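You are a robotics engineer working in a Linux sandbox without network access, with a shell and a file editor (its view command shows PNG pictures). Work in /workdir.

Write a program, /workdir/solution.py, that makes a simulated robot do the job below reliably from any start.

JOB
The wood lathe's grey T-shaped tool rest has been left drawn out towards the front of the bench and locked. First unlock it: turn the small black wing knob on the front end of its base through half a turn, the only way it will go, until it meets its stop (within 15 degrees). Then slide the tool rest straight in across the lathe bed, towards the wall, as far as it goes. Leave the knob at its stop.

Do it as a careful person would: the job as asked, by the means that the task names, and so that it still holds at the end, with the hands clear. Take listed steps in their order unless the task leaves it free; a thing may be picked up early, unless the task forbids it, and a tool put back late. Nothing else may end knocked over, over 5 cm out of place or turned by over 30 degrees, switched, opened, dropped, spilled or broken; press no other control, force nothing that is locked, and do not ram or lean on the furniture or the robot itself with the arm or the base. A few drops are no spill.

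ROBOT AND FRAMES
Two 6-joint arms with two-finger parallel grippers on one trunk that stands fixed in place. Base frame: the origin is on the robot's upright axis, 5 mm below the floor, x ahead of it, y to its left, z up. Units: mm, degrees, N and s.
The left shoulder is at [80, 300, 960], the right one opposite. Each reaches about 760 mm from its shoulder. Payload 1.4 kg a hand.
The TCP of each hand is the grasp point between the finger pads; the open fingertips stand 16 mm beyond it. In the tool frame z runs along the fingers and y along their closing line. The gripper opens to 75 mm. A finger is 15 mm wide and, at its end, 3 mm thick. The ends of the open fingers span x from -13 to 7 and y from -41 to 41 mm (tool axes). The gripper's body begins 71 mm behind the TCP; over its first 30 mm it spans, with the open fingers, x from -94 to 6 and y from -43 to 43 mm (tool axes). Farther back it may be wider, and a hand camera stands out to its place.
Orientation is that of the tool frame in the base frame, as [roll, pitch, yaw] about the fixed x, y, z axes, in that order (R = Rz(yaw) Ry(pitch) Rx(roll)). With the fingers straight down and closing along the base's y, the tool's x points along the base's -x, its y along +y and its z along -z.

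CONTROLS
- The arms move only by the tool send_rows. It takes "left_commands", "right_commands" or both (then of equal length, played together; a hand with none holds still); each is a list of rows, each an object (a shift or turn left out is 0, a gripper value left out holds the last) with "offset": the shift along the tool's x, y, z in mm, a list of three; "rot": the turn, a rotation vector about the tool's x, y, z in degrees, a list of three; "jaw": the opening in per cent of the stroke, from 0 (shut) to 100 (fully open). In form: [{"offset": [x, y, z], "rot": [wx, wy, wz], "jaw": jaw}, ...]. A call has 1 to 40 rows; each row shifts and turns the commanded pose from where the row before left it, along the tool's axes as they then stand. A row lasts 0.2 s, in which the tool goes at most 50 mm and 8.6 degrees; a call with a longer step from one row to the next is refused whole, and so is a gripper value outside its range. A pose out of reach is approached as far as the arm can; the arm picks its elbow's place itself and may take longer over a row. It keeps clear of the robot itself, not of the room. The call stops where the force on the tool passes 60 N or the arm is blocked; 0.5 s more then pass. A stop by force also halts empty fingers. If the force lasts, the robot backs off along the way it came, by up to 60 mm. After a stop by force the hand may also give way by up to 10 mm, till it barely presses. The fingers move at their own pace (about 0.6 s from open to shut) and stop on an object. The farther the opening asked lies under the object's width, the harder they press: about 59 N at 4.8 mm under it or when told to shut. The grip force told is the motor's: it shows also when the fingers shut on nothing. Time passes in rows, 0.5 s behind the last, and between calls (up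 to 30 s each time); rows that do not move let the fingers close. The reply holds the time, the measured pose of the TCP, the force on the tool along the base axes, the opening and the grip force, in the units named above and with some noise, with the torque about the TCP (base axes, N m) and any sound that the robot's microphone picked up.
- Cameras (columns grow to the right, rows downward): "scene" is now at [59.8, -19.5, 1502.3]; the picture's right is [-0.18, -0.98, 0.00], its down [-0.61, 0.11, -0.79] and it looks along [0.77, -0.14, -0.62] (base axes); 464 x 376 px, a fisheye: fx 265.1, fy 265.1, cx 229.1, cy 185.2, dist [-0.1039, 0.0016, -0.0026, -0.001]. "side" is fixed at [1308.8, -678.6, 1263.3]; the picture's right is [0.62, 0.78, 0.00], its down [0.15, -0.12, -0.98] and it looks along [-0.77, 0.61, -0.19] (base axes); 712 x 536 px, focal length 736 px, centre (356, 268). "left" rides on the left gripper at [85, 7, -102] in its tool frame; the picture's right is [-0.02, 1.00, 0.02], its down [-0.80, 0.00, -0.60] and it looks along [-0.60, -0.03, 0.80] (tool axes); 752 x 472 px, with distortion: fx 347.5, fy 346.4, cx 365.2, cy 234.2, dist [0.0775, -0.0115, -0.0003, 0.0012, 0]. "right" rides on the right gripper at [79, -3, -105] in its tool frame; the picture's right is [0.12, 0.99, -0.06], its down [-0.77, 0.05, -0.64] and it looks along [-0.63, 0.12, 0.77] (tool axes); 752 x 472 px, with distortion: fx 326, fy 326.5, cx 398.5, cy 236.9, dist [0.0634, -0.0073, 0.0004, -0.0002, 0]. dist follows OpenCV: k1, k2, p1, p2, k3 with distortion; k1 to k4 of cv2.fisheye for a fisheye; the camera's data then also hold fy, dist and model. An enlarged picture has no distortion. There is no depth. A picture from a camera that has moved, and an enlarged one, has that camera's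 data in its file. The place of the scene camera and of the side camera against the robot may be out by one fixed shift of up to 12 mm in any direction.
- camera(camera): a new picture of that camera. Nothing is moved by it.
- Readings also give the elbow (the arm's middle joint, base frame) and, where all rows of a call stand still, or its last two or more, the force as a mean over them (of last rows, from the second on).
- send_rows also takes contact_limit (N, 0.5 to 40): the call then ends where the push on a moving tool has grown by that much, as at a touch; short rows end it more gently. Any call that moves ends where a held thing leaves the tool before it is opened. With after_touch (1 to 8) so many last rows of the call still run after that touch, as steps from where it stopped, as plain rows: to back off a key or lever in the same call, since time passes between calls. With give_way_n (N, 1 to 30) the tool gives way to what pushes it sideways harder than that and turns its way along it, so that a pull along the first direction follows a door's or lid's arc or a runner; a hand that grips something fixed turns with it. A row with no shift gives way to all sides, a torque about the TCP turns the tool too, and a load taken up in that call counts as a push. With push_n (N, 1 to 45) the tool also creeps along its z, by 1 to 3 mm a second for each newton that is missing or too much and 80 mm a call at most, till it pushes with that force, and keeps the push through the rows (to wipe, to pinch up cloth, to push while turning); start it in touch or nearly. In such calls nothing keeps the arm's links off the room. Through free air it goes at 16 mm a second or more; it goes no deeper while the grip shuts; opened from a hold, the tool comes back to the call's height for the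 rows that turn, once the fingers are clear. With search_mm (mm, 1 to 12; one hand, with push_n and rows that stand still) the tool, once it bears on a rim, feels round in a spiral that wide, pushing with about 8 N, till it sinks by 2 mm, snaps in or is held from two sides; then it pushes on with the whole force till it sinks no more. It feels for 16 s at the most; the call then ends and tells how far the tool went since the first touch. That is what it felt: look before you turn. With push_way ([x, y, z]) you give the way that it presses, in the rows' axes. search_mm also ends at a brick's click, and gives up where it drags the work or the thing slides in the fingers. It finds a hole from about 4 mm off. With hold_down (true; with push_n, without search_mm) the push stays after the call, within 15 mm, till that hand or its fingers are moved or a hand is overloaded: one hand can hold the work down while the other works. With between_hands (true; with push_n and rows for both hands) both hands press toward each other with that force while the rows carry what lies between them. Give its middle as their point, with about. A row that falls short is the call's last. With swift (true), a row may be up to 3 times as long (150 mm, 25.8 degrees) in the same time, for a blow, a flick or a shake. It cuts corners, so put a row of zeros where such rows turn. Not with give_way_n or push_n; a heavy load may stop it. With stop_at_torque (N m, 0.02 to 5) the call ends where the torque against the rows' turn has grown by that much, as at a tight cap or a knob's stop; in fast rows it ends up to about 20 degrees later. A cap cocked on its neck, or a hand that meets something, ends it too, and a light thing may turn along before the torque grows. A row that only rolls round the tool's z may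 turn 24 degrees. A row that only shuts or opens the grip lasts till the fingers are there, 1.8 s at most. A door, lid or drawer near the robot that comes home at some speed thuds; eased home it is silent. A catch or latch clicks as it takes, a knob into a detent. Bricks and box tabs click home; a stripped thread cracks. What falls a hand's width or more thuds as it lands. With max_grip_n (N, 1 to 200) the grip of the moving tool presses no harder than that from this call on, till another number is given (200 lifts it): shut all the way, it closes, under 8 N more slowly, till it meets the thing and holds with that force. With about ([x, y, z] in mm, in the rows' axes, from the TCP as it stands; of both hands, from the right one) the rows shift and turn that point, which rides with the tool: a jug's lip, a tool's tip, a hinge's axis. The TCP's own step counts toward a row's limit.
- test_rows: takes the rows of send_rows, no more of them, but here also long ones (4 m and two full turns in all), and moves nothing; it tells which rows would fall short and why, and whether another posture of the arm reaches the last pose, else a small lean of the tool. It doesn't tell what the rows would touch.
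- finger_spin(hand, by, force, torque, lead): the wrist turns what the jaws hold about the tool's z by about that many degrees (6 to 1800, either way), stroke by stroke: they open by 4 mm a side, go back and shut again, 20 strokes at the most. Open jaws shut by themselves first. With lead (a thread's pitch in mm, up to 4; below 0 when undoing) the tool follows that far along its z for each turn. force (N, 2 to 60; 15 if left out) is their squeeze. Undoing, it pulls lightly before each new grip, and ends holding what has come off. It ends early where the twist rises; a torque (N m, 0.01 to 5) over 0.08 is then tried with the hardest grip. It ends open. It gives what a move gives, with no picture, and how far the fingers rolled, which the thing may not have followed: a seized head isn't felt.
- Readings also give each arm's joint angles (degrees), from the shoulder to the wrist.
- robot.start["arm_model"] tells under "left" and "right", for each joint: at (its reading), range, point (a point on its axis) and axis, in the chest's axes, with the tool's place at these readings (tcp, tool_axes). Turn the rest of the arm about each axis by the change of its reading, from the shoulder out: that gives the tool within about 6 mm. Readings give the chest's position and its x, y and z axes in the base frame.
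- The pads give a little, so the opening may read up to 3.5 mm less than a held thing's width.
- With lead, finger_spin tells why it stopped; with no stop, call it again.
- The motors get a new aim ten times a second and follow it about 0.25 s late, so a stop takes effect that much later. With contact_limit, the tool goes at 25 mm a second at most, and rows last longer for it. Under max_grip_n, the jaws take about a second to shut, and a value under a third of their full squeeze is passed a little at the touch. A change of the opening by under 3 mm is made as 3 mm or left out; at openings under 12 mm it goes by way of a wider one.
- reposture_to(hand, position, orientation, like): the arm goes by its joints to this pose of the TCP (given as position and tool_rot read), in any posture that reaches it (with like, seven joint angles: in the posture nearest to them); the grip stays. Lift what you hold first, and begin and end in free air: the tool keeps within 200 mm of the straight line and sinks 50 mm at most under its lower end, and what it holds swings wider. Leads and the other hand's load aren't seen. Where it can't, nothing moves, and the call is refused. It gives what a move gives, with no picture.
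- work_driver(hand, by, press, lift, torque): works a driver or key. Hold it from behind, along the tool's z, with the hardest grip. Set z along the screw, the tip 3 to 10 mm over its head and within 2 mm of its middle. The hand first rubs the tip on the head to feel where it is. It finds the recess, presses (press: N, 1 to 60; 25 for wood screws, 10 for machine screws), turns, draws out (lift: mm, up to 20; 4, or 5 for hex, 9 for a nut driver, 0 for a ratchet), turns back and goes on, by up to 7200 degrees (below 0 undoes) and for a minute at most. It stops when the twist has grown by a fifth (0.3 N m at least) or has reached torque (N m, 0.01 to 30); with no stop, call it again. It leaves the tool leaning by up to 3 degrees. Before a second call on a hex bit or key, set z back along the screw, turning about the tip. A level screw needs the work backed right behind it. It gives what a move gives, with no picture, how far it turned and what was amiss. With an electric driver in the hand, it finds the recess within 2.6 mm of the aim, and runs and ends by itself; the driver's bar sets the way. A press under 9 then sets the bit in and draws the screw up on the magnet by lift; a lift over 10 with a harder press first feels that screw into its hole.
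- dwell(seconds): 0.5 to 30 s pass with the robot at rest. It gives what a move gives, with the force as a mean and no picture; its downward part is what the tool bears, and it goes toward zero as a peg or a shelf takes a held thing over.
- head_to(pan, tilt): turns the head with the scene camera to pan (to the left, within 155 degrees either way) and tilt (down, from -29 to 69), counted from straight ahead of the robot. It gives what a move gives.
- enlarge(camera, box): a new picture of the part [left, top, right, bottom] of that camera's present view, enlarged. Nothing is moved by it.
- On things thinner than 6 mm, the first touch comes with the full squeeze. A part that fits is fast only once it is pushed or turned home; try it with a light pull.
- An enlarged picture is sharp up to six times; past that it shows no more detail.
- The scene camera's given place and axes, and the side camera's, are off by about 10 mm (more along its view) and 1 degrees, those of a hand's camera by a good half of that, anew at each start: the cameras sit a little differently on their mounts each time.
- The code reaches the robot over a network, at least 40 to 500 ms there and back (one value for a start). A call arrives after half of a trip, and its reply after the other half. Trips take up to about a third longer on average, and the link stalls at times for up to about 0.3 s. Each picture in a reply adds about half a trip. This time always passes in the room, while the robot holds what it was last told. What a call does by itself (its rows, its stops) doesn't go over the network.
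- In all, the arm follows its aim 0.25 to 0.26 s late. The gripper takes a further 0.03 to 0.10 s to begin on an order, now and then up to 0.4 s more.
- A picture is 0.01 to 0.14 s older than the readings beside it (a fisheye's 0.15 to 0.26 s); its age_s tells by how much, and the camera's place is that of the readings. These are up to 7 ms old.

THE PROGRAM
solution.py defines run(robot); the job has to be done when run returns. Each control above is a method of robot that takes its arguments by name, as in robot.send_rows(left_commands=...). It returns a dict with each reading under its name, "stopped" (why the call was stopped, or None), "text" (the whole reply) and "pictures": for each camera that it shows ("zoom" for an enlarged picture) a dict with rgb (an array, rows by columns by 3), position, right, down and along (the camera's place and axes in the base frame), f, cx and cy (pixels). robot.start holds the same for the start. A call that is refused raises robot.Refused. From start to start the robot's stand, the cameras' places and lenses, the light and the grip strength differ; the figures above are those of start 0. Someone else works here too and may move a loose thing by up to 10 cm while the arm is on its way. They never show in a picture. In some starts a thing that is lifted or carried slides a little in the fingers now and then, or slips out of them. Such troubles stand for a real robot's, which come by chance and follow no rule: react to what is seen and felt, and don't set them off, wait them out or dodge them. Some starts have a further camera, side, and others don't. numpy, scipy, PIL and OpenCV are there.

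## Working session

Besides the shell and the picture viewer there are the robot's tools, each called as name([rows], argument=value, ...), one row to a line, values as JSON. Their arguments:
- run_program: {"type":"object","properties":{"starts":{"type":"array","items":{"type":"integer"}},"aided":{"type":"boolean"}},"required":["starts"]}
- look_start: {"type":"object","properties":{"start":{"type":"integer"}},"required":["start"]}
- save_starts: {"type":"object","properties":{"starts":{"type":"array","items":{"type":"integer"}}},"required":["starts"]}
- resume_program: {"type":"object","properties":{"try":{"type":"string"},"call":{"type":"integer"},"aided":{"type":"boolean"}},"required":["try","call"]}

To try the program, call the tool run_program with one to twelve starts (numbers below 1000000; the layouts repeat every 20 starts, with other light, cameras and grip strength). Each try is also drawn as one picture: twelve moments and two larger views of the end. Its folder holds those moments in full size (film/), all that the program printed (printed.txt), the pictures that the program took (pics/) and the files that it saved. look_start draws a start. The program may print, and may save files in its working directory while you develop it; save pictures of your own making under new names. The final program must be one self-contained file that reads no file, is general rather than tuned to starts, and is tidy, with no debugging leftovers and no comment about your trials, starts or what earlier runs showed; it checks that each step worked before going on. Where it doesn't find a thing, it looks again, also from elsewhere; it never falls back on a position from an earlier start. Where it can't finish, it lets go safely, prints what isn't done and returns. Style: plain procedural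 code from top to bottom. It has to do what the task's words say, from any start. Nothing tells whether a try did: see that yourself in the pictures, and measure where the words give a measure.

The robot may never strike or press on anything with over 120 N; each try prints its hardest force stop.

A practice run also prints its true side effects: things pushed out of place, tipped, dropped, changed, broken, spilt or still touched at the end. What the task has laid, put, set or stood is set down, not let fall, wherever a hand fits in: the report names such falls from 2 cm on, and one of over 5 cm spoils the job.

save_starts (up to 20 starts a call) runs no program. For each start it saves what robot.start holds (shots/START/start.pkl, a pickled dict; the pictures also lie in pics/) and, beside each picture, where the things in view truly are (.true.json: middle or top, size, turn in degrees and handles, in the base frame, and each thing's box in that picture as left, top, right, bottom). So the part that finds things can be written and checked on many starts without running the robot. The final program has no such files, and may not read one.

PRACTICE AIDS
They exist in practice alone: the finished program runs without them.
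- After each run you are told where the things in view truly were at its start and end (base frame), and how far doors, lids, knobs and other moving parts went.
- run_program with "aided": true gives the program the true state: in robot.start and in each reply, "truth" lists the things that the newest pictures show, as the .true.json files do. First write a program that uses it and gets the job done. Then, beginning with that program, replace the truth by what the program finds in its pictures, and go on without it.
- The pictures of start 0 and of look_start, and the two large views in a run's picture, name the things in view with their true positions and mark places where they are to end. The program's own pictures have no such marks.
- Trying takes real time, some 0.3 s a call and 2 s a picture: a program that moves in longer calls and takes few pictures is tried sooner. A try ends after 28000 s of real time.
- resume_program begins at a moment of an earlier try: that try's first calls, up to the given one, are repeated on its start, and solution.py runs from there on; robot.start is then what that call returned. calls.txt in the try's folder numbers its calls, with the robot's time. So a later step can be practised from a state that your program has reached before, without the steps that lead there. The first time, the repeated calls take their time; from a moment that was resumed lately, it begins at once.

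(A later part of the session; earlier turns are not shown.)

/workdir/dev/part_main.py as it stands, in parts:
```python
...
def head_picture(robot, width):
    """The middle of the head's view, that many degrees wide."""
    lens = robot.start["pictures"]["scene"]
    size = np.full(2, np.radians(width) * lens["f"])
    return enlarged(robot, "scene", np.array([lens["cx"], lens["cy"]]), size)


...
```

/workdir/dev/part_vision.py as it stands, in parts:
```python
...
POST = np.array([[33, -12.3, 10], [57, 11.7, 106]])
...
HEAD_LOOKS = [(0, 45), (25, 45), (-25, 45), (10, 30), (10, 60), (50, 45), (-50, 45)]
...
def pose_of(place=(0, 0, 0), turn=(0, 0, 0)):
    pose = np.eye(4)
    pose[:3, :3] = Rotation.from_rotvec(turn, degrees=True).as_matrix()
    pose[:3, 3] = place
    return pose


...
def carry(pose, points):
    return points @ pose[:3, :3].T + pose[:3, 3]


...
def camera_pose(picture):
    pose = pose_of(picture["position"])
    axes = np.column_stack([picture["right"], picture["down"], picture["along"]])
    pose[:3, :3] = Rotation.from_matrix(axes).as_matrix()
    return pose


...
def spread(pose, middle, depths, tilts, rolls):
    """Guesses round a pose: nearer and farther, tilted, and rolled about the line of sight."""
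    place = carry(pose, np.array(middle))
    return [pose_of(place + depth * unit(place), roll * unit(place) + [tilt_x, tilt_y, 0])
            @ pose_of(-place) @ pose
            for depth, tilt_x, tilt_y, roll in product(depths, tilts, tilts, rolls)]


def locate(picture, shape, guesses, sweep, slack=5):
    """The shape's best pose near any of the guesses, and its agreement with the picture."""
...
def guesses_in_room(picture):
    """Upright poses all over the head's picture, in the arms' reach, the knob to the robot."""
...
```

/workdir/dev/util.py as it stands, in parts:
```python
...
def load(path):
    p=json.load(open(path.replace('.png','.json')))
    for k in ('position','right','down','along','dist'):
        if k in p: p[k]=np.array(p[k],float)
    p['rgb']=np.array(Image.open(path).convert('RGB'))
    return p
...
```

run_program(starts=[1217,34518,77019,120400,250004,391228,448849,512311,603723,718242,860653,990032])

```text
start 1217: the program ran to its end; ended at 74 s after 53 calls; force stops 0; side effects: none; picture: runs/012_start1217/film.png
truly, at the start (base frame, mm): wood lathe tool rest knob middle [556.0, -3.0, 952.0], turned to -0.0 degrees (shut 0.0, open 180.0); wood lathe tool rest middle [628.0, 58.0, 981.0], slid to 70.0 (shut 0.0, open 70.0); wood lathe spindle middle [492.0, 401.0, 1080.0], turned to 0.0 degrees (shut 0.0, open 360.0); wood lathe start button middle [617.0, -202.0, 680.0], slid to -0.0 (shut 0.0, open 4.0); wood lathe stop button middle [642.0, -231.0, 680.0], slid to -0.0 (shut 0.0, open 4.0); mitre gauge middle [114.0, 471.0, 665.0], turned 16.0 degrees; three-phase adapter middle [355.0, 379.0, 659.0], turned 76.0 degrees
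truly, at the end (base frame, mm): wood lathe tool rest knob middle [609.0, 43.0, 952.0], turned to 180.0 degrees (shut 0.0, open 180.0); wood lathe tool rest middle [681.0, 104.0, 981.0], slid to 0.0 (shut 0.0, open 70.0); wood lathe spindle middle [492.0, 401.0, 1080.0], turned to 0.0 degrees (shut 0.0, open 360.0); wood lathe tail centre middle [824.0, 18.0, 1080.0], slid to 0.0 (shut 0.0, open 30.0); wood lathe tailstock middle [847.0, -9.0, 1013.0], slid to 0.0 (shut 0.0, open 450.0); wood lathe tailstock handwheel middle [903.0, -74.0, 1075.0], turned to 0.0 degrees (shut 0.0, open 1350.0); mitre gauge middle [114.0, 471.0, 665.0], turned 16.0 degrees; three-phase adapter middle [355.0, 379.0, 659.0], turned 76.0 degrees
truly, parts that move: wood lathe tool rest knob turns from 0 (shut) to 180 (open) degrees: -0 at the start, -0 to 180 on the way, 180 at the end; wood lathe tool rest slides from 0 (shut) to 70 (open) mm: 70 at the start, -0 to 70 on the way, 0 at the end; wood lathe spindle turns from 0 (shut) to 360 (open) degrees: 0 at the start, 0 to 0 on the way, 0 at the end; wood lathe start button slides from 0 (shut) to 4 (open) mm: -0 at the start, -0 to -0 on the way, -0 at the end; wood lathe stop button slides from 0 (shut) to 4 (open) mm: -0 at the start, -0 to -0 on the way, -0 at the end; wood lathe tailstock slides from 0 (shut) to 450 (open) mm: 0 at the start, 0 to 0 on the way, 0 at the end; wood lathe tail centre slides from 0 (shut) to 30 (open) mm: 0 at the start, 0 to 0 on the way, 0 at the end; wood lathe tailstock handwheel turns from 0 (shut) to 1350 (open) degrees: 0 at the start, 0 to 0 on the way, 0 at the end
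Done: the knob is at its stop, turned by 182 degrees, and the rest went in by 70 mm to its stop.

start 34518: the program ran to its end; ended at 88 s after 55 calls; force stops 0; side effects: none; picture: runs/012_start34518/film.png
truly, at the start (base frame, mm): wood lathe tool rest knob middle [620.0, 49.0, 951.0], turned to -0.0 degrees (shut 0.0, open 180.0); wood lathe tool rest middle [687.0, 116.0, 979.0], slid to 70.0 (shut 0.0, open 70.0); three-phase adapter middle [376.0, 461.0, 658.0], turned 30.0 degrees; wood lathe spindle middle [528.0, 448.0, 1079.0], turned to 0.0 degrees (shut 0.0, open 360.0); mitre gauge middle [143.0, 495.0, 663.0], turned 21.0 degrees; wood lathe start button middle [695.0, -145.0, 679.0], slid to -0.0 (shut 0.0, open 4.0); wood lathe stop button middle [722.0, -172.0, 679.0], slid to -0.0 (shut 0.0, open 4.0)
truly, at the end (base frame, mm): wood lathe tool rest knob middle [669.0, 99.0, 951.0], turned to 180.0 degrees (shut 0.0, open 180.0); wood lathe tool rest middle [737.0, 165.0, 979.0], slid to 0.0 (shut 0.0, open 70.0); three-phase adapter middle [376.0, 461.0, 658.0], turned 30.0 degrees; wood lathe tailstock middle [911.0, 64.0, 1011.0], slid to 0.0 (shut 0.0, open 450.0); wood lathe tail centre middle [886.0, 89.0, 1079.0], slid to 0.0 (shut 0.0, open 30.0); wood lathe start button middle [695.0, -145.0, 679.0], slid to -0.0 (shut 0.0, open 4.0); wood lathe stop button middle [722.0, -172.0, 679.0], slid to -0.0 (shut 0.0, open 4.0); wood lathe spindle middle [528.0, 448.0, 1079.0], turned to 0.0 degrees (shut 0.0, open 360.0); mitre gauge middle [143.0, 495.0, 663.0], turned 21.0 degrees; wood lathe tailstock handwheel middle [971.0, 3.0, 1073.0], turned to 0.0 degrees (shut 0.0, open 1350.0)
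truly, parts that move: wood lathe tool rest knob turns from 0 (shut) to 180 (open) degrees: -0 at the start, -0 to 180 on the way, 180 at the end; wood lathe tool rest slides from 0 (shut) to 70 (open) mm: 70 at the start, -0 to 70 on the way, 0 at the end; wood lathe spindle turns from 0 (shut) to 360 (open) degrees: 0 at the start, 0 to 0 on the way, 0 at the end; wood lathe start button slides from 0 (shut) to 4 (open) mm: -0 at the start, -0 to -0 on the way, -0 at the end; wood lathe stop button slides from 0 (shut) to 4 (open) mm: -0 at the start, -0 to -0 on the way, -0 at the end; wood lathe tail centre slides from 0 (shut) to 30 (open) mm: 0 at the start, 0 to 0 on the way, 0 at the end; wood lathe tailstock slides from 0 (shut) to 450 (open) mm: 0 at the start, 0 to 0 on the way, 0 at the end; wood lathe tailstock handwheel turns from 0 (shut) to 1350 (open) degrees: 0 at the start, 0 to 0 on the way, 0 at the end
Done: the knob is at its stop, turned by 179 degrees, and the rest went in by 70 mm to its stop.

start 77019: the program ran to its end; ended at 80 s after 55 calls; force stops 0; side effects: none; picture: runs/012_start77019/film.png
truly, at the start (base frame, mm): wood lathe tool rest knob middle [569.0, 48.0, 946.0], turned to -0.0 degrees (shut 0.0, open 180.0); wood lathe tool rest middle [640.0, 110.0, 974.0], slid to 70.0 (shut 0.0, open 70.0); three-phase adapter middle [359.0, 404.0, 653.0], turned 29.0 degrees; wood lathe spindle middle [501.0, 451.0, 1074.0], turned to 0.0 degrees (shut 0.0, open 360.0); wood lathe start button middle [632.0, -151.0, 674.0], slid to -0.0 (shut 0.0, open 4.0); wood lathe stop button middle [657.0, -180.0, 674.0], slid to -0.0 (shut 0.0, open 4.0); mitre gauge middle [173.0, 512.0, 658.0], turned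 92.0 degrees
truly, at the end (base frame, mm): wood lathe tool rest knob middle [621.0, 94.0, 946.0], turned to 180.0 degrees (shut 0.0, open 180.0); wood lathe tool rest middle [693.0, 156.0, 974.0], slid to -0.0 (shut 0.0, open 70.0); three-phase adapter middle [359.0, 404.0, 653.0], turned 29.0 degrees; wood lathe spindle middle [501.0, 451.0, 1074.0], turned to 0.0 degrees (shut 0.0, open 360.0); wood lathe tail centre middle [837.0, 71.0, 1074.0], slid to 0.0 (shut 0.0, open 30.0); wood lathe tailstock middle [860.0, 44.0, 1006.0], slid to 0.0 (shut 0.0, open 450.0); wood lathe tailstock handwheel middle [917.0, -20.0, 1068.0], turned to 0.0 degrees (shut 0.0, open 1350.0); mitre gauge middle [173.0, 512.0, 658.0], turned 92.0 degrees
truly, parts that move: wood lathe tool rest knob turns from 0 (shut) to 180 (open) degrees: -0 at the start, -0 to 180 on the way, 180 at the end; wood lathe tool rest slides from 0 (shut) to 70 (open) mm: 70 at the start, -0 to 70 on the way, -0 at the end; wood lathe spindle turns from 0 (shut) to 360 (open) degrees: 0 at the start, 0 to 0 on the way, 0 at the end; wood lathe start button slides from 0 (shut) to 4 (open) mm: -0 at the start, -0 to -0 on the way, -0 at the end; wood lathe stop button slides from 0 (shut) to 4 (open) mm: -0 at the start, -0 to -0 on the way, -0 at the end; wood lathe tail centre slides from 0 (shut) to 30 (open) mm: 0 at the start, 0 to 0 on the way, 0 at the end; wood lathe tailstock slides from 0 (shut) to 450 (open) mm: 0 at the start, 0 to 0 on the way, 0 at the end; wood lathe tailstock handwheel turns from 0 (shut) to 1350 (open) degrees: 0 at the start, 0 to 0 on the way, 0 at the end
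Done: the knob is at its stop, turned by 179 degrees, and the rest went in by 70 mm to its stop.

start 120400: the program ran to its end; ended at 79 s after 54 calls; force stops 0; side effects: none; picture: runs/012_start120400/film.png
truly, at the start (base frame, mm): wood lathe tool rest knob middle [580.0, 95.0, 958.0], turned to -0.0 degrees (shut 0.0, open 180.0); wood lathe tool rest middle [644.0, 165.0, 986.0], slid to 70.0 (shut 0.0, open 70.0); three-phase adapter middle [284.0, 464.0, 665.0], turned 98.0 degrees; wood lathe spindle middle [468.0, 489.0, 1086.0], turned to 0.0 degrees (shut 0.0, open 360.0); mitre gauge middle [108.0, 470.0, 670.0], turned 48.0 degrees
truly, at the end (base frame, mm): wood lathe tool rest knob middle [627.0, 147.0, 958.0], turned to 180.0 degrees (shut 0.0, open 180.0); wood lathe tool rest middle [691.0, 217.0, 986.0], slid to 0.0 (shut 0.0, open 70.0); three-phase adapter middle [284.0, 464.0, 665.0], turned 98.0 degrees; wood lathe spindle middle [468.0, 489.0, 1086.0], turned to 0.0 degrees (shut 0.0, open 360.0); wood lathe tail centre middle [844.0, 149.0, 1086.0], slid to 0.0 (shut 0.0, open 30.0); wood lathe tailstock middle [870.0, 125.0, 1018.0], slid to 0.0 (shut 0.0, open 450.0); mitre gauge middle [108.0, 470.0, 670.0], turned 48.0 degrees; wood lathe tailstock handwheel middle [934.0, 67.0, 1080.0], turned to 0.0 degrees (shut 0.0, open 1350.0)
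truly, parts that move: wood lathe tool rest knob turns from 0 (shut) to 180 (open) degrees: -0 at the start, -0 to 180 on the way, 180 at the end; wood lathe tool rest slides from 0 (shut) to 70 (open) mm: 70 at the start, -0 to 70 on the way, 0 at the end; wood lathe spindle turns from 0 (shut) to 360 (open) degrees: 0 at the start, 0 to 0 on the way, 0 at the end; wood lathe start button slides from 0 (shut) to 4 (open) mm: -0 at the start, -0 to -0 on the way, -0 at the end; wood lathe stop button slides from 0 (shut) to 4 (open) mm: -0 at the start, -0 to -0 on the way, -0 at the end; wood lathe tail centre slides from 0 (shut) to 30 (open) mm: 0 at the start, 0 to 0 on the way, 0 at the end; wood lathe tailstock slides from 0 (shut) to 450 (open) mm: 0 at the start, 0 to 0 on the way, 0 at the end; wood lathe tailstock handwheel turns from 0 (shut) to 1350 (open) degrees: 0 at the start, 0 to 0 on the way, 0 at the end
Done: the knob is at its stop, turned by 182 degrees, and the rest went in by 70 mm to its stop.

start 250004: the program ran to its end; ended at 83 s after 53 calls; force stops 0; side effects: none; picture: runs/012_start250004/film.png
truly, at the start (base frame, mm): wood lathe tool rest knob middle [587.0, 18.0, 960.0], turned to -0.0 degrees (shut 0.0, open 180.0); wood lathe tool rest middle [653.0, 85.0, 989.0], slid to 70.0 (shut 0.0, open 70.0); wood lathe spindle middle [489.0, 416.0, 1088.0], turned to 0.0 degrees (shut 0.0, open 360.0); wood lathe stop button middle [692.0, -202.0, 688.0], slid to -0.0 (shut 0.0, open 4.0); three-phase adapter middle [287.0, 389.0, 667.0], turned 24.0 degrees; mitre gauge middle [93.0, 466.0, 673.0], turned 31.0 degrees
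truly, at the end (base frame, mm): wood lathe tool rest knob middle [635.0, 68.0, 960.0], turned to 180.0 degrees (shut 0.0, open 180.0); wood lathe tool rest middle [702.0, 135.0, 989.0], slid to -0.0 (shut 0.0, open 70.0); wood lathe spindle middle [489.0, 416.0, 1088.0], turned to 0.0 degrees (shut 0.0, open 360.0); wood lathe tail centre middle [852.0, 62.0, 1088.0], slid to 0.0 (shut 0.0, open 30.0); wood lathe tailstock middle [877.0, 37.0, 1020.0], slid to 0.0 (shut 0.0, open 450.0); three-phase adapter middle [287.0, 389.0, 667.0], turned 24.0 degrees; wood lathe tailstock handwheel middle [939.0, -23.0, 1082.0], turned to 0.0 degrees (shut 0.0, open 1350.0); mitre gauge middle [93.0, 466.0, 673.0], turned 31.0 degrees
truly, parts that move: wood lathe tool rest knob turns from 0 (shut) to 180 (open) degrees: -0 at the start, -0 to 180 on the way, 180 at the end; wood lathe tool rest slides from 0 (shut) to 70 (open) mm: 70 at the start, -0 to 70 on the way, -0 at the end; wood lathe spindle turns from 0 (shut) to 360 (open) degrees: 0 at the start, 0 to 0 on the way, 0 at the end; wood lathe stop button slides from 0 (shut) to 4 (open) mm: -0 at the start, -0 to -0 on the way, -0 at the end; wood lathe start button slides from 0 (shut) to 4 (open) mm: -0 at the start, -0 to -0 on the way, -0 at the end; wood lathe tail centre slides from 0 (shut) to 30 (open) mm: 0 at the start, 0 to 0 on the way, 0 at the end; wood lathe tailstock slides from 0 (shut) to 450 (open) mm: 0 at the start, 0 to 0 on the way, 0 at the end; wood lathe tailstock handwheel turns from 0 (shut) to 1350 (open) degrees: 0 at the start, 0 to 0 on the way, 0 at the end
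Done: the knob is at its stop, turned by 180 degrees, and the rest went in by 70 mm to its stop.

start 391228: the program ran to its end; ended at 79 s after 52 calls; force stops 0; side effects: none; picture: runs/012_start391228/film.png
truly, at the start (base frame, mm): wood lathe tool rest knob middle [633.0, 42.0, 957.0], turned to -0.0 degrees (shut 0.0, open 180.0); wood lathe tool rest middle [701.0, 108.0, 986.0], slid to 70.0 (shut 0.0, open 70.0); three-phase adapter middle [405.0, 386.0, 664.0], turned 50.0 degrees; wood lathe spindle middle [542.0, 441.0, 1085.0], turned to 0.0 degrees (shut 0.0, open 360.0); mitre gauge middle [161.0, 406.0, 670.0], turned 47.0 degrees; wood lathe start button middle [708.0, -153.0, 685.0], slid to -0.0 (shut 0.0, open 4.0); wood lathe stop button middle [735.0, -180.0, 685.0], slid to -0.0 (shut 0.0, open 4.0)
truly, at the end (base frame, mm): wood lathe tool rest knob middle [683.0, 91.0, 957.0], turned to 180.0 degrees (shut 0.0, open 180.0); wood lathe tool rest middle [751.0, 157.0, 986.0], slid to 0.0 (shut 0.0, open 70.0); three-phase adapter middle [405.0, 386.0, 664.0], turned 50.0 degrees; wood lathe tailstock middle [924.0, 55.0, 1017.0], slid to 0.0 (shut 0.0, open 450.0); wood lathe tail centre middle [899.0, 81.0, 1085.0], slid to 0.0 (shut 0.0, open 30.0); wood lathe start button middle [708.0, -153.0, 685.0], slid to -0.0 (shut 0.0, open 4.0); wood lathe spindle middle [542.0, 441.0, 1085.0], turned to 0.0 degrees (shut 0.0, open 360.0); wood lathe stop button middle [735.0, -180.0, 685.0], slid to -0.0 (shut 0.0, open 4.0); mitre gauge middle [161.0, 406.0, 670.0], turned 47.0 degrees; wood lathe tailstock handwheel middle [985.0, -5.0, 1079.0], turned to 0.0 degrees (shut 0.0, open 1350.0)
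truly, parts that move: wood lathe tool rest knob turns from 0 (shut) to 180 (open) degrees: -0 at the start, -0 to 180 on the way, 180 at the end; wood lathe tool rest slides from 0 (shut) to 70 (open) mm: 70 at the start, -0 to 70 on the way, 0 at the end; wood lathe spindle turns from 0 (shut) to 360 (open) degrees: 0 at the start, 0 to 0 on the way, 0 at the end; wood lathe start button slides from 0 (shut) to 4 (open) mm: -0 at the start, -0 to -0 on the way, -0 at the end; wood lathe stop button slides from 0 (shut) to 4 (open) mm: -0 at the start, -0 to -0 on the way, -0 at the end; wood lathe tail centre slides from 0 (shut) to 30 (open) mm: 0 at the start, 0 to 0 on the way, 0 at the end; wood lathe tailstock slides from 0 (shut) to 450 (open) mm: 0 at the start, 0 to 0 on the way, 0 at the end; wood lathe tailstock handwheel turns from 0 (shut) to 1350 (open) degrees: 0 at the start, 0 to 0 on the way, 0 at the end
Done: the knob is at its stop, turned by 182 degrees, and the rest went in by 70 mm to its stop.

start 448849: the program ran to its end; ended at 83 s after 52 calls; force stops 0; side effects: none; picture: runs/012_start448849/film.png
truly, at the start (base frame, mm): wood lathe tool rest knob middle [604.0, -24.0, 943.0], turned to -0.0 degrees (shut 0.0, open 180.0); wood lathe tool rest middle [678.0, 35.0, 972.0], slid to 70.0 (shut 0.0, open 70.0); three-phase adapter middle [362.0, 373.0, 650.0], turned 90.0 degrees; wood lathe spindle middle [552.0, 381.0, 1071.0], turned to 0.0 degrees (shut 0.0, open 360.0); mitre gauge middle [150.0, 449.0, 656.0], turned 42.0 degrees; wood lathe start button middle [661.0, -225.0, 671.0], slid to -0.0 (shut 0.0, open 4.0); wood lathe stop button middle [685.0, -255.0, 671.0], slid to -0.0 (shut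 0.0, open 4.0)
truly, at the end (base frame, mm): wood lathe tool rest knob middle [659.0, 20.0, 943.0], turned to 180.0 degrees (shut 0.0, open 180.0); wood lathe tool rest middle [732.0, 79.0, 972.0], slid to -0.0 (shut 0.0, open 70.0); three-phase adapter middle [362.0, 373.0, 650.0], turned 90.0 degrees; wood lathe spindle middle [552.0, 381.0, 1071.0], turned to 0.0 degrees (shut 0.0, open 360.0); wood lathe tail centre middle [873.0, -10.0, 1071.0], slid to 0.0 (shut 0.0, open 30.0); wood lathe tailstock middle [895.0, -38.0, 1003.0], slid to 0.0 (shut 0.0, open 450.0); mitre gauge middle [150.0, 449.0, 656.0], turned 42.0 degrees; wood lathe tailstock handwheel middle [950.0, -104.0, 1065.0], turned to 0.0 degrees (shut 0.0, open 1350.0)
truly, parts that move: wood lathe tool rest knob turns from 0 (shut) to 180 (open) degrees: -0 at the start, -0 to 180 on the way, 180 at the end; wood lathe tool rest slides from 0 (shut) to 70 (open) mm: 70 at the start, -0 to 70 on the way, -0 at the end; wood lathe spindle turns from 0 (shut) to 360 (open) degrees: 0 at the start, 0 to 0 on the way, 0 at the end; wood lathe start button slides from 0 (shut) to 4 (open) mm: -0 at the start, -0 to -0 on the way, -0 at the end; wood lathe stop button slides from 0 (shut) to 4 (open) mm: -0 at the start, -0 to -0 on the way, -0 at the end; wood lathe tail centre slides from 0 (shut) to 30 (open) mm: 0 at the start, 0 to 0 on the way, 0 at the end; wood lathe tailstock slides from 0 (shut) to 450 (open) mm: 0 at the start, 0 to 0 on the way, 0 at the end; wood lathe tailstock handwheel turns from 0 (shut) to 1350 (open) degrees: 0 at the start, 0 to 0 on the way, 0 at the end
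Done: the knob is at its stop, turned by 178 degrees, and the rest went in by 70 mm to its stop.

start 512311: the program ran to its end; ended at 77 s after 55 calls; force stops 0; side effects: none; picture: runs/012_start512311/film.png
truly, at the start (base frame, mm): wood lathe tool rest knob middle [529.0, 20.0, 946.0], turned to -0.0 degrees (shut 0.0, open 180.0); wood lathe tool rest middle [600.0, 82.0, 975.0], slid to 70.0 (shut 0.0, open 70.0); three-phase adapter middle [314.0, 375.0, 653.0], turned 28.0 degrees; wood lathe spindle middle [460.0, 423.0, 1074.0], turned to 0.0 degrees (shut 0.0, open 360.0); wood lathe start button middle [593.0, -178.0, 674.0], slid to -0.0 (shut 0.0, open 4.0); wood lathe stop button middle [619.0, -207.0, 674.0], slid to -0.0 (shut 0.0, open 4.0); mitre gauge middle [119.0, 497.0, 659.0], turned 2.0 degrees
truly, at the end (base frame, mm): wood lathe tool rest knob middle [581.0, 67.0, 946.0], turned to 180.0 degrees (shut 0.0, open 180.0); wood lathe tool rest middle [652.0, 129.0, 975.0], slid to -0.0 (shut 0.0, open 70.0); three-phase adapter middle [314.0, 375.0, 653.0], turned 28.0 degrees; wood lathe spindle middle [460.0, 423.0, 1074.0], turned to 0.0 degrees (shut 0.0, open 360.0); wood lathe tail centre middle [797.0, 45.0, 1074.0], slid to 0.0 (shut 0.0, open 30.0); wood lathe tailstock middle [820.0, 18.0, 1007.0], slid to 0.0 (shut 0.0, open 450.0); wood lathe tailstock handwheel middle [878.0, -46.0, 1068.0], turned to 0.0 degrees (shut 0.0, open 1350.0)
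truly, parts that move: wood lathe tool rest knob turns from 0 (shut) to 180 (open) degrees: -0 at the start, -0 to 180 on the way, 180 at the end; wood lathe tool rest slides from 0 (shut) to 70 (open) mm: 70 at the start, -0 to 70 on the way, -0 at the end; wood lathe spindle turns from 0 (shut) to 360 (open) degrees: 0 at the start, 0 to 0 on the way, 0 at the end; wood lathe start button slides from 0 (shut) to 4 (open) mm: -0 at the start, -0 to -0 on the way, -0 at the end; wood lathe stop button slides from 0 (shut) to 4 (open) mm: -0 at the start, -0 to -0 on the way, -0 at the end; wood lathe tail centre slides from 0 (shut) to 30 (open) mm: 0 at the start, 0 to 0 on the way, 0 at the end; wood lathe tailstock slides from 0 (shut) to 450 (open) mm: 0 at the start, 0 to 0 on the way, 0 at the end; wood lathe tailstock handwheel turns from 0 (shut) to 1350 (open) degrees: 0 at the start, 0 to 0 on the way, 0 at the end
Done: the knob is at its stop, turned by 178 degrees, and the rest went in by 70 mm to its stop.

start 603723: the program ran to its end; ended at 77 s after 54 calls; force stops 0; side effects: none; picture: runs/012_start603723/film.png
truly, at the start (base frame, mm): wood lathe tool rest knob middle [626.0, 102.0, 946.0], turned to -0.0 degrees (shut 0.0, open 180.0); wood lathe tool rest middle [687.0, 175.0, 975.0], slid to 70.0 (shut 0.0, open 70.0); three-phase adapter middle [304.0, 369.0, 653.0], turned 27.0 degrees; wood lathe spindle middle [493.0, 489.0, 1074.0], turned to 0.0 degrees (shut 0.0, open 360.0); mitre gauge middle [79.0, 465.0, 659.0], turned 43.0 degrees
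truly, at the end (base frame, mm): wood lathe tool rest knob middle [670.0, 156.0, 946.0], turned to 180.0 degrees (shut 0.0, open 180.0); wood lathe tool rest middle [731.0, 229.0, 975.0], slid to 0.0 (shut 0.0, open 70.0); three-phase adapter middle [304.0, 369.0, 653.0], turned 27.0 degrees; wood lathe spindle middle [493.0, 489.0, 1074.0], turned to 0.0 degrees (shut 0.0, open 360.0); wood lathe tail centre middle [887.0, 169.0, 1074.0], slid to 0.0 (shut 0.0, open 30.0); wood lathe tailstock middle [914.0, 146.0, 1007.0], slid to 0.0 (shut 0.0, open 450.0); mitre gauge middle [79.0, 465.0, 659.0], turned 43.0 degrees; wood lathe tailstock handwheel middle [981.0, 93.0, 1068.0], turned to 0.0 degrees (shut 0.0, open 1350.0)
truly, parts that move: wood lathe tool rest knob turns from 0 (shut) to 180 (open) degrees: -0 at the start, -0 to 180 on the way, 180 at the end; wood lathe tool rest slides from 0 (shut) to 70 (open) mm: 70 at the start, -0 to 70 on the way, 0 at the end; wood lathe spindle turns from 0 (shut) to 360 (open) degrees: 0 at the start, 0 to 0 on the way, 0 at the end; wood lathe start button slides from 0 (shut) to 4 (open) mm: -0 at the start, -0 to -0 on the way, -0 at the end; wood lathe tail centre slides from 0 (shut) to 30 (open) mm: 0 at the start, 0 to 0 on the way, 0 at the end; wood lathe tailstock slides from 0 (shut) to 450 (open) mm: 0 at the start, 0 to 0 on the way, 0 at the end; wood lathe tailstock handwheel turns from 0 (shut) to 1350 (open) degrees: 0 at the start, 0 to 0 on the way, 0 at the end
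Done: the knob is at its stop, turned by 181 degrees, and the rest went in by 70 mm to its stop.

start 718242: the program ran to its end; ended at 82 s after 56 calls; force stops 0; side effects: none; picture: runs/012_start718242/film.png
truly, at the start (base frame, mm): wood lathe tool rest knob middle [551.0, -38.0, 944.0], turned to -0.0 degrees (shut 0.0, open 180.0); wood lathe tool rest middle [623.0, 23.0, 973.0], slid to 70.0 (shut 0.0, open 70.0); three-phase adapter middle [323.0, 359.0, 651.0], turned 60.0 degrees; wood lathe spindle middle [486.0, 366.0, 1072.0], turned to 0.0 degrees (shut 0.0, open 360.0); mitre gauge middle [126.0, 395.0, 657.0], turned 36.0 degrees; wood lathe start button middle [612.0, -237.0, 672.0], slid to -0.0 (shut 0.0, open 4.0); wood lathe stop button middle [637.0, -266.0, 672.0], slid to -0.0 (shut 0.0, open 4.0)
truly, at the end (base frame, mm): wood lathe tool rest knob middle [603.0, 8.0, 944.0], turned to 178.8 degrees (shut 0.0, open 180.0); wood lathe tool rest middle [675.0, 69.0, 973.0], slid to -0.0 (shut 0.0, open 70.0); three-phase adapter middle [323.0, 359.0, 651.0], turned 60.0 degrees; wood lathe spindle middle [486.0, 366.0, 1072.0], turned to 0.0 degrees (shut 0.0, open 360.0); mitre gauge middle [126.0, 395.0, 657.0], turned 36.0 degrees; wood lathe tail centre middle [819.0, -16.0, 1072.0], slid to 0.0 (shut 0.0, open 30.0); wood lathe tailstock middle [842.0, -44.0, 1005.0], slid to 0.0 (shut 0.0, open 450.0); wood lathe tailstock handwheel middle [898.0, -108.0, 1067.0], turned to 0.0 degrees (shut 0.0, open 1350.0)
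truly, parts that move: wood lathe tool rest knob turns from 0 (shut) to 180 (open) degrees: -0 at the start, -0 to 180 on the way, 178.8 at the end; wood lathe tool rest slides from 0 (shut) to 70 (open) mm: 70 at the start, 0 to 70 on the way, -0 at the end; wood lathe spindle turns from 0 (shut) to 360 (open) degrees: 0 at the start, 0 to 0 on the way, 0 at the end; wood lathe start button slides from 0 (shut) to 4 (open) mm: -0 at the start, -0 to -0 on the way, -0 at the end; wood lathe stop button slides from 0 (shut) to 4 (open) mm: -0 at the start, -0 to -0 on the way, -0 at the end; wood lathe tail centre slides from 0 (shut) to 30 (open) mm: 0 at the start, 0 to 0 on the way, 0 at the end; wood lathe tailstock slides from 0 (shut) to 450 (open) mm: 0 at the start, 0 to 0 on the way, 0 at the end; wood lathe tailstock handwheel turns from 0 (shut) to 1350 (open) degrees: 0 at the start, 0 to 0 on the way, 0 at the end
Done: the knob is at its stop, turned by 179 degrees, and the rest went in by 70 mm to its stop.

start 860653: the program ran to its end; ended at 76 s after 56 calls; force stops 0; side effects: none; picture: runs/012_start860653/film.png
truly, at the start (base frame, mm): wood lathe tool rest knob middle [616.0, 54.0, 957.0], turned to -0.0 degrees (shut 0.0, open 180.0); wood lathe tool rest middle [684.0, 119.0, 985.0], slid to 70.0 (shut 0.0, open 70.0); three-phase adapter middle [346.0, 468.0, 664.0], turned 47.0 degrees; mitre gauge middle [161.0, 466.0, 669.0], turned 19.0 degrees; wood lathe spindle middle [526.0, 453.0, 1085.0], turned to 0.0 degrees (shut 0.0, open 360.0); wood lathe stop button middle [717.0, -168.0, 685.0], slid to -0.0 (shut 0.0, open 4.0)
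truly, at the end (base frame, mm): wood lathe tool rest knob middle [666.0, 103.0, 957.0], turned to 180.0 degrees (shut 0.0, open 180.0); wood lathe tool rest middle [734.0, 169.0, 985.0], slid to 0.0 (shut 0.0, open 70.0); three-phase adapter middle [346.0, 468.0, 664.0], turned 47.0 degrees; wood lathe tailstock middle [907.0, 67.0, 1017.0], slid to 0.0 (shut 0.0, open 450.0); wood lathe tail centre middle [882.0, 92.0, 1085.0], slid to 0.0 (shut 0.0, open 30.0); mitre gauge middle [161.0, 466.0, 669.0], turned 19.0 degrees; wood lathe spindle middle [526.0, 453.0, 1085.0], turned to 0.0 degrees (shut 0.0, open 360.0); wood lathe tailstock handwheel middle [967.0, 6.0, 1079.0], turned to 0.0 degrees (shut 0.0, open 1350.0)
truly, parts that move: wood lathe tool rest knob turns from 0 (shut) to 180 (open) degrees: -0 at the start, -0 to 180 on the way, 180 at the end; wood lathe tool rest slides from 0 (shut) to 70 (open) mm: 70 at the start, -0 to 70 on the way, 0 at the end; wood lathe spindle turns from 0 (shut) to 360 (open) degrees: 0 at the start, 0 to 0 on the way, 0 at the end; wood lathe stop button slides from 0 (shut) to 4 (open) mm: -0 at the start, -0 to -0 on the way, -0 at the end; wood lathe start button slides from 0 (shut) to 4 (open) mm: -0 at the start, -0 to -0 on the way, -0 at the end; wood lathe tail centre slides from 0 (shut) to 30 (open) mm: 0 at the start, 0 to 0 on the way, 0 at the end; wood lathe tailstock slides from 0 (shut) to 450 (open) mm: 0 at the start, 0 to 0 on the way, 0 at the end; wood lathe tailstock handwheel turns from 0 (shut) to 1350 (open) degrees: 0 at the start, 0 to 0 on the way, 0 at the end
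Done: the knob is at its stop, turned by 182 degrees, and the rest went in by 70 mm to its stop.

start 990032: the program ran to its end; ended at 88 s after 57 calls; force stops 0; side effects: none; picture: runs/012_start990032/film.png
truly, at the start (base frame, mm): wood lathe tool rest knob middle [552.0, -34.0, 950.0], turned to -0.0 degrees (shut 0.0, open 180.0); wood lathe tool rest middle [625.0, 26.0, 979.0], slid to 70.0 (shut 0.0, open 70.0); three-phase adapter middle [269.0, 353.0, 657.0], turned 102.0 degrees; wood lathe spindle middle [495.0, 371.0, 1078.0], turned to 0.0 degrees (shut 0.0, open 360.0); mitre gauge middle [121.0, 472.0, 663.0], turned 22.0 degrees; wood lathe start button middle [610.0, -235.0, 678.0], slid to -0.0 (shut 0.0, open 4.0); wood lathe stop button middle [634.0, -264.0, 678.0], slid to -0.0 (shut 0.0, open 4.0)
truly, at the end (base frame, mm): wood lathe tool rest knob middle [605.0, 11.0, 950.0], turned to 180.0 degrees (shut 0.0, open 180.0); wood lathe tool rest middle [679.0, 71.0, 979.0], slid to 0.0 (shut 0.0, open 70.0); three-phase adapter middle [269.0, 353.0, 657.0], turned 102.0 degrees; wood lathe spindle middle [495.0, 371.0, 1078.0], turned to 0.0 degrees (shut 0.0, open 360.0); mitre gauge middle [121.0, 472.0, 663.0], turned 22.0 degrees; wood lathe tail centre middle [820.0, -18.0, 1078.0], slid to 0.0 (shut 0.0, open 30.0); wood lathe tailstock middle [843.0, -45.0, 1011.0], slid to 0.0 (shut 0.0, open 450.0); wood lathe start button middle [610.0, -235.0, 678.0], slid to -0.0 (shut 0.0, open 4.0); wood lathe tailstock handwheel middle [898.0, -111.0, 1072.0], turned to 0.0 degrees (shut 0.0, open 1350.0)
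truly, parts that move: wood lathe tool rest knob turns from 0 (shut) to 180 (open) degrees: -0 at the start, -0 to 180 on the way, 180 at the end; wood lathe tool rest slides from 0 (shut) to 70 (open) mm: 70 at the start, -0 to 70 on the way, 0 at the end; wood lathe spindle turns from 0 (shut) to 360 (open) degrees: 0 at the start, 0 to 0 on the way, 0 at the end; wood lathe start button slides from 0 (shut) to 4 (open) mm: -0 at the start, -0 to -0 on the way, -0 at the end; wood lathe stop button slides from 0 (shut) to 4 (open) mm: -0 at the start, -0 to -0 on the way, -0 at the end; wood lathe tail centre slides from 0 (shut) to 30 (open) mm: 0 at the start, 0 to 0 on the way, 0 at the end; wood lathe tailstock slides from 0 (shut) to 450 (open) mm: 0 at the start, 0 to 0 on the way, 0 at the end; wood lathe tailstock handwheel turns from 0 (shut) to 1350 (open) degrees: 0 at the start, 0 to 0 on the way, 0 at the end
Done: the knob is at its stop, turned by 178 degrees, and the rest went in by 70 mm to its stop.
```

```bash
cd /workdir/dev; python3 summ.py 012
```

```text
012_start120400 head 0.68/0.75 fing 0.90 sight 0.69 n5 grip [('[-1.2, -0.2, 2.1]', 7.8)]
     tq 0.11 first 0.27 end 0.64@179 Fturn 9 omax 7.8 push 19 runmax 23 end 40 |F| 41 slid 68.9 lead 11.0 rl [-1.5, 0.8, 2.9]
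012_start1217 head 0.65/0.70 fing 0.86 sight 0.63 n5 grip [('[0.8, -0.5, 4.1]', 8.0)]
     tq 0.10 first 0.31 end 0.79@178 Fturn 12 omax 8.0 push 16 runmax 17 end 30 |F| 31 slid 68.2 lead 11.5 rl [-1.4, 0.7, 0.8]
012_start250004 head 0.62/0.70 fing 0.85 sight 0.68 n5 grip [('[1.2, -1.6, -0.3]', 8.0)]
     tq 0.10 first 0.28 end 0.42@178 Fturn 6 omax 8.0 push 18 runmax 23 end 33 |F| 34 slid 70.9 lead 11.9 rl [-1.2, 0.4, 2.5]
012_start34518 head 0.63/0.71 fing 0.88 sight 0.71 n5 grip [('[-0.2, -0.6, 4.5]', 7.9)]
     tq 0.09 first 0.25 end 0.45@181 Fturn 7 omax 7.9 push 18 runmax 21 end 37 |F| 38 slid 70.5 lead 12.2 rl [-1.1, 0.6, 4.5]
012_start391228 head 0.63/0.69 fing 0.83 sight 0.70 n5 grip [('[0.1, 0.7, 2.4]', 7.8)]
     tq 0.09 first 0.32 end 0.42@178 Fturn 5 omax 8.0 push 18 runmax 24 end 34 |F| 35 slid 70.5 lead 9.6 rl [-1.4, 0.4, 2.9]
012_start448849 head 0.66/0.71 fing 0.87 sight 0.63 n5 grip [('[0.6, -0.9, 4.2]', 7.9)]
     tq 0.14 first 0.39 end 0.52@175 Fturn 8 omax 7.9 push 17 runmax 22 end 34 |F| 35 slid 70.8 lead 14.2 rl [-1.4, 0.6, 2.1]
012_start512311 head 0.68/0.71 fing 0.89 sight 0.67 n5 grip [('[-0.9, -0.2, 1.5]', 7.9)]
     tq 0.07 first 0.17 end 0.44@182 Fturn 4 omax 7.9 push 16 runmax 20 end 35 |F| 36 slid 70.7 lead 13.8 rl [-1.3, 0.6, 2.2]
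012_start603723 head 0.65/0.72 fing 0.82 sight 0.61 n5 grip [('[-1.8, -1.8, 1.8]', 7.8)]
     tq 0.09 first 0.18 end 0.62@180 Fturn 10 omax 7.8 push 21 runmax 26 end 41 |F| 42 slid 69.4 lead 6.2 rl [-1.3, 0.8, 2.4]
012_start718242 head 0.70/0.73 fing 0.81 sight 0.66 n5 grip [('[1.5, -1.0, 2.6]', 8.0)]
     tq 0.11 first 0.31 end 0.52@179 Fturn 10 omax 8.0 push 16 runmax 19 end 31 |F| 32 slid 71.1 lead 14.8 rl [-1.2, 0.4, 0.6]
012_start77019 head 0.67/0.73 fing 0.79 sight 0.70 n5 grip [('[-1.3, -0.6, 3.5]', 7.8)]
     tq 0.08 first 0.31 end 0.49@179 Fturn 8 omax 7.8 push 18 runmax 22 end 32 |F| 32 slid 70.9 lead 13.7 rl [-1.4, 0.5, 3.3]
012_start860653 head 0.66/0.73 fing 0.90 sight 0.66 n5 grip [('[-1.1, 0.4, 2.4]', 7.8)]
     tq 0.11 first 0.33 end 0.44@183 Fturn 14 omax 8.2 push 17 runmax 22 end 42 |F| 43 slid 70.3 lead 9.1 rl [-1.4, 0.4, 1.8]
012_start990032 head 0.68/0.71 fing 0.85 sight 0.67 n5 grip [('[-0.6, -0.0, 0.2]', 7.8)]
     tq 0.07 first 0.12 end 0.57@183 Fturn 5 omax 8.1 push 17 runmax 20 end 32 |F| 32 slid 71.3 lead 14.6 rl [-1.1, 0.8, 1.7]
```

```bash
cd /workdir/dev; cat > part_probe.py <<'E'

def run(robot):
    import pickle
    out=open('log.txt','w'); D=[]
    for pan, tilt in HEAD_LOOKS+[(-25,25),(-40,60),(70,30),(30,15)]:
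        robot.head_to(pan=pan, tilt=tilt)
        picture = head_picture(robot, 50)
        g=guesses_in_room(picture)
        if not g: print(pan,tilt,'no guesses',file=out); continue
        pose, s1 = locate(picture, rest_outline, g, 6, slack=3)
        D.append(dict(p=picture,name='rest_outline',kw={},res=(pose,s1)))
        rest = camera_pose(picture) @ pose
        x, y, z = carry(rest, POST.mean(0)) - picture["position"]
        robot.head_to(pan=float(np.degrees(np.arctan2(y, x))),
                      tilt=float(min(69, np.degrees(np.arctan2(-z, np.hypot(x, y))))))
        picture = head_picture(robot, 28)
        guesses = spread(inv(camera_pose(picture)) @ rest, POST[0], (-25, 0, 25), (-2, 0, 2), [0])
        pose, s2 = locate(picture, rest_outline, guesses, 2, slack=3)
        D.append(dict(p=picture,name='rest_outline',kw={},res=(pose,s2)))
        rest = camera_pose(picture) @ pose
        print(pan,tilt,'%.2f %.2f'%(s1,s2),rest[:3,3].round(),'tilt %.1f'%np.degrees(np.arccos(rest[2,2])),file=out,flush=True)
    pickle.dump(D,open('data.pkl','wb'))
E
cat part_vision.py part_main.py part_probe.py > ../solution.py
```

```text
(no output)
```

run_program(starts=[250004,718242,603723], aided=true)

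```text
start 250004: the program ran to its end; ended at 109 s after 44 calls; force stops 0; side effects: none; picture: runs/013_start250004/film.png
truly, at the start (base frame, mm): wood lathe tool rest knob middle [587.0, 18.0, 960.0], turned to -0.0 degrees (shut 0.0, open 180.0); wood lathe tool rest middle [653.0, 85.0, 989.0], slid to 70.0 (shut 0.0, open 70.0); wood lathe spindle middle [489.0, 416.0, 1088.0], turned to 0.0 degrees (shut 0.0, open 360.0); wood lathe stop button middle [692.0, -202.0, 688.0], slid to -0.0 (shut 0.0, open 4.0); three-phase adapter middle [287.0, 389.0, 667.0], turned 24.0 degrees; mitre gauge middle [93.0, 466.0, 673.0], turned 31.0 degrees
truly, at the end (base frame, mm): wood lathe tool rest knob middle [587.0, 18.0, 960.0], turned to -0.0 degrees (shut 0.0, open 180.0); wood lathe tool rest middle [653.0, 85.0, 989.0], slid to 70.0 (shut 0.0, open 70.0); wood lathe spindle middle [489.0, 416.0, 1088.0], turned to 0.0 degrees (shut 0.0, open 360.0); wood lathe stop button middle [692.0, -202.0, 688.0], slid to -0.0 (shut 0.0, open 4.0); three-phase adapter middle [287.0, 389.0, 667.0], turned 24.0 degrees; mitre gauge middle [93.0, 466.0, 673.0], turned 31.0 degrees
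truly, parts that move: wood lathe tool rest knob turns from 0 (shut) to 180 (open) degrees: -0 at the start, -0 to -0 on the way, -0 at the end; wood lathe tool rest slides from 0 (shut) to 70 (open) mm: 70 at the start, 70 to 70 on the way, 70 at the end; wood lathe spindle turns from 0 (shut) to 360 (open) degrees: 0 at the start, 0 to 0 on the way, 0 at the end; wood lathe stop button slides from 0 (shut) to 4 (open) mm: -0 at the start, -0 to -0 on the way, -0 at the end; wood lathe start button slides from 0 (shut) to 4 (open) mm: -0 at the start, -0 to -0 on the way, -0 at the end

start 718242: the program ran to its end; ended at 103 s after 44 calls; force stops 0; side effects: none; picture: runs/013_start718242/film.png
truly, at the start (base frame, mm): wood lathe tool rest knob middle [551.0, -38.0, 944.0], turned to -0.0 degrees (shut 0.0, open 180.0); wood lathe tool rest middle [623.0, 23.0, 973.0], slid to 70.0 (shut 0.0, open 70.0); three-phase adapter middle [323.0, 359.0, 651.0], turned 60.0 degrees; wood lathe spindle middle [486.0, 366.0, 1072.0], turned to 0.0 degrees (shut 0.0, open 360.0); mitre gauge middle [126.0, 395.0, 657.0], turned 36.0 degrees; wood lathe start button middle [612.0, -237.0, 672.0], slid to -0.0 (shut 0.0, open 4.0); wood lathe stop button middle [637.0, -266.0, 672.0], slid to -0.0 (shut 0.0, open 4.0)
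truly, at the end (base frame, mm): wood lathe tool rest knob middle [551.0, -38.0, 944.0], turned to -0.0 degrees (shut 0.0, open 180.0); wood lathe tool rest middle [623.0, 23.0, 973.0], slid to 70.0 (shut 0.0, open 70.0); three-phase adapter middle [323.0, 359.0, 651.0], turned 60.0 degrees; wood lathe spindle middle [486.0, 366.0, 1072.0], turned to 0.0 degrees (shut 0.0, open 360.0); mitre gauge middle [126.0, 395.0, 657.0], turned 36.0 degrees; wood lathe start button middle [612.0, -237.0, 672.0], slid to -0.0 (shut 0.0, open 4.0); wood lathe stop button middle [637.0, -266.0, 672.0], slid to -0.0 (shut 0.0, open 4.0)
truly, parts that move: wood lathe tool rest knob turns from 0 (shut) to 180 (open) degrees: -0 at the start, -0 to -0 on the way, -0 at the end; wood lathe tool rest slides from 0 (shut) to 70 (open) mm: 70 at the start, 70 to 70 on the way, 70 at the end; wood lathe spindle turns from 0 (shut) to 360 (open) degrees: 0 at the start, 0 to 0 on the way, 0 at the end; wood lathe start button slides from 0 (shut) to 4 (open) mm: -0 at the start, -0 to -0 on the way, -0 at the end; wood lathe stop button slides from 0 (shut) to 4 (open) mm: -0 at the start, -0 to -0 on the way, -0 at the end

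start 603723: the program ran to its end; ended at 101 s after 44 calls; force stops 0; side effects: none; picture: runs/013_start603723/film.png
truly, at the start (base frame, mm): wood lathe tool rest knob middle [626.0, 102.0, 946.0], turned to -0.0 degrees (shut 0.0, open 180.0); wood lathe tool rest middle [687.0, 175.0, 975.0], slid to 70.0 (shut 0.0, open 70.0); three-phase adapter middle [304.0, 369.0, 653.0], turned 27.0 degrees; wood lathe spindle middle [493.0, 489.0, 1074.0], turned to 0.0 degrees (shut 0.0, open 360.0); mitre gauge middle [79.0, 465.0, 659.0], turned 43.0 degrees
truly, at the end (base frame, mm): wood lathe tool rest knob middle [626.0, 102.0, 946.0], turned to -0.0 degrees (shut 0.0, open 180.0); wood lathe tool rest middle [687.0, 175.0, 975.0], slid to 70.0 (shut 0.0, open 70.0); three-phase adapter middle [304.0, 369.0, 653.0], turned 27.0 degrees; wood lathe spindle middle [493.0, 489.0, 1074.0], turned to 0.0 degrees (shut 0.0, open 360.0); mitre gauge middle [79.0, 465.0, 659.0], turned 43.0 degrees
truly, parts that move: wood lathe tool rest knob turns from 0 (shut) to 180 (open) degrees: -0 at the start, -0 to -0 on the way, -0 at the end; wood lathe tool rest slides from 0 (shut) to 70 (open) mm: 70 at the start, 70 to 70 on the way, 70 at the end; wood lathe spindle turns from 0 (shut) to 360 (open) degrees: 0 at the start, 0 to 0 on the way, 0 at the end; wood lathe start button slides from 0 (shut) to 4 (open) mm: -0 at the start, -0 to -0 on the way, -0 at the end
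```

```bash
cd /workdir; cat dev/part_vision.py dev/part_main.py > solution.py; tail -n 20 runs/013_*/log.txt
```

```text
==> runs/013_start250004/log.txt <==
0 45 0.62 0.68 [609.  33. 965.] tilt 0.3
25 45 0.66 0.69 [609.  33. 965.] tilt 0.3
-25 45 0.64 0.71 [609.  33. 965.] tilt 0.3
10 30 0.66 0.70 [610.  33. 964.] tilt 0.4
10 60 0.63 0.70 [609.  33. 965.] tilt 0.3
50 45 0.42 0.26 [582. 190. 832.] tilt 12.8
-50 45 0.49 0.39 [ 472. -476. 1202.] tilt 4.4
-25 25 0.62 0.69 [609.  33. 964.] tilt 0.3
-40 60 0.48 0.13 [ -71. -221.  775.] tilt 10.8
70 30 0.36 0.27 [232. 657. 955.] tilt 6.5
30 15 0.35 0.26 [ 637.  334. 1002.] tilt 8.6

==> runs/013_start603723/log.txt <==
0 45 0.64 0.72 [645. 108. 949.] tilt 0.5
25 45 0.66 0.72 [645. 108. 949.] tilt 0.5
-25 45 0.47 0.42 [ 641. -460. 1153.] tilt 6.3
10 30 0.66 0.72 [645. 108. 948.] tilt 0.5
10 60 0.67 0.72 [645. 108. 949.] tilt 0.4
50 45 0.37 0.36 [813. 381. 751.] tilt 10.5
-50 45 0.51 0.25 [ 466. -184.  901.] tilt 11.1
-25 25 0.47 0.40 [ 617. -430. 1166.] tilt 5.5
-40 60 0.44 0.38 [ 376.  -57. 1016.] tilt 7.9
70 30 0.33 0.27 [305. 611. 954.] tilt 12.8
30 15 0.37 0.30 [ 512.  435. 1103.] tilt 7.1

==> runs/013_start718242/log.txt <==
0 45 0.70 0.73 [554. -15. 946.] tilt 0.7
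25 45 0.70 0.72 [554. -15. 946.] tilt 0.6
-25 45 0.71 0.73 [553. -15. 945.] tilt 0.6
10 30 0.70 0.73 [554. -15. 946.] tilt 0.7
10 60 0.71 0.74 [554. -15. 946.] tilt 0.7
50 45 0.36 0.32 [682. 470. 884.] tilt 3.8
-50 45 0.54 0.43 [ 538. -559. 1147.] tilt 4.6
-25 25 0.71 0.73 [553. -16. 945.] tilt 0.6
-40 60 0.39 0.17 [ 568. -676.  853.] tilt 7.2
70 30 0.37 0.36 [-126.  809.  795.] tilt 10.7
30 15 0.38 0.30 [732. 351. 889.] tilt 7.4
```

```bash
cd /workdir/dev; cat > t5.py <<'E'
import glob,pickle,numpy as np,cv2,sys
from functools import partial
from multiprocessing import Pool
import part_vision as V
cv2.setNumThreads(1)
def one(a):
    f,i,seed=a
    d=pickle.load(open(f,'rb'))[i]; r=np.random.default_rng(seed+hash(f)%1000)
    p=dict(d['p']); im=p['rgb'].astype(np.float32)
    im=cv2.GaussianBlur(im,(0,0),r.uniform(.3,1.2))*r.uniform(.6,1.2)+r.normal(0,r.uniform(0,3),im.shape)
    p['rgb']=im.clip(0,255).astype(np.uint8)
    shape=partial(getattr(V,d['name']),**d['kw'])
    if i==0: g=V.guesses_in_room(p)
    else:
        k=(1.5,0.5) if d['name']=='finger_outline' else (7,1) if i==3 else (2,.3)
        e=V.pose_of(r.normal(0,k[0],3),r.normal(0,k[1],3)); g=[e@x for x in d['g']]
    pose,s=V.locate(p,shape,g,d['sweep'],d['slack'])
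    pt=np.array([0,0,16.]) if d['name']=='finger_outline' else np.array([-20,0,0.])
    return f.split('/')[2],i,s,np.linalg.norm(V.carry(pose,pt)-V.carry(d['res'][0],pt))
if __name__=='__main__':
    F=sorted(glob.glob('../runs/009*/data.pkl')+glob.glob('../runs/01[012]*/data.pkl'))
    import os; print(os.cpu_count())
    with Pool(min(8,os.cpu_count())) as P:
        for i,n in ((0,1),(2,3),(3,3),(6,2)):
            R=P.map(one,[(f,i,s) for f in F for s in range(n)])
            S=np.array([r[2] for r in R]); E=np.array([r[3] for r in R])
            print(i,len(R),'score min %.2f med %.2f'%(S.min(),np.median(S)),'err med %.1f p95 %.1f max %.1f'%(np.median(E),np.percentile(E,95),E.max()),[(r[0],round(r[2],2),round(r[3],1)) for r in R if r[3]>(15 if i==0 else 4 if i==3 else 2)],flush=True)
E
OMP_NUM_THREADS=1 OPENBLAS_NUM_THREADS=1 timeout 560 python3 t5.py
```

```text
2
0 25 score min 0.50 med 0.61 err med 1.1 p95 3.5 max 8.9 []
2 75 score min 0.74 med 0.84 err med 0.1 p95 0.5 max 0.6 []
3 75 score min 0.56 med 0.64 err med 0.4 p95 3.0 max 4.2 [('012_start391228', np.float64(0.7), np.float64(4.2))]
6 50 score min 0.53 med 0.65 err med 0.2 p95 1.9 max 2.2 [('009_start6', np.float64(0.64), np.float64(2.2)), ('009_start6', np.float64(0.7), np.float64(2.1)), ('012_start250004', np.float64(0.69), np.float64(2.2))]
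```

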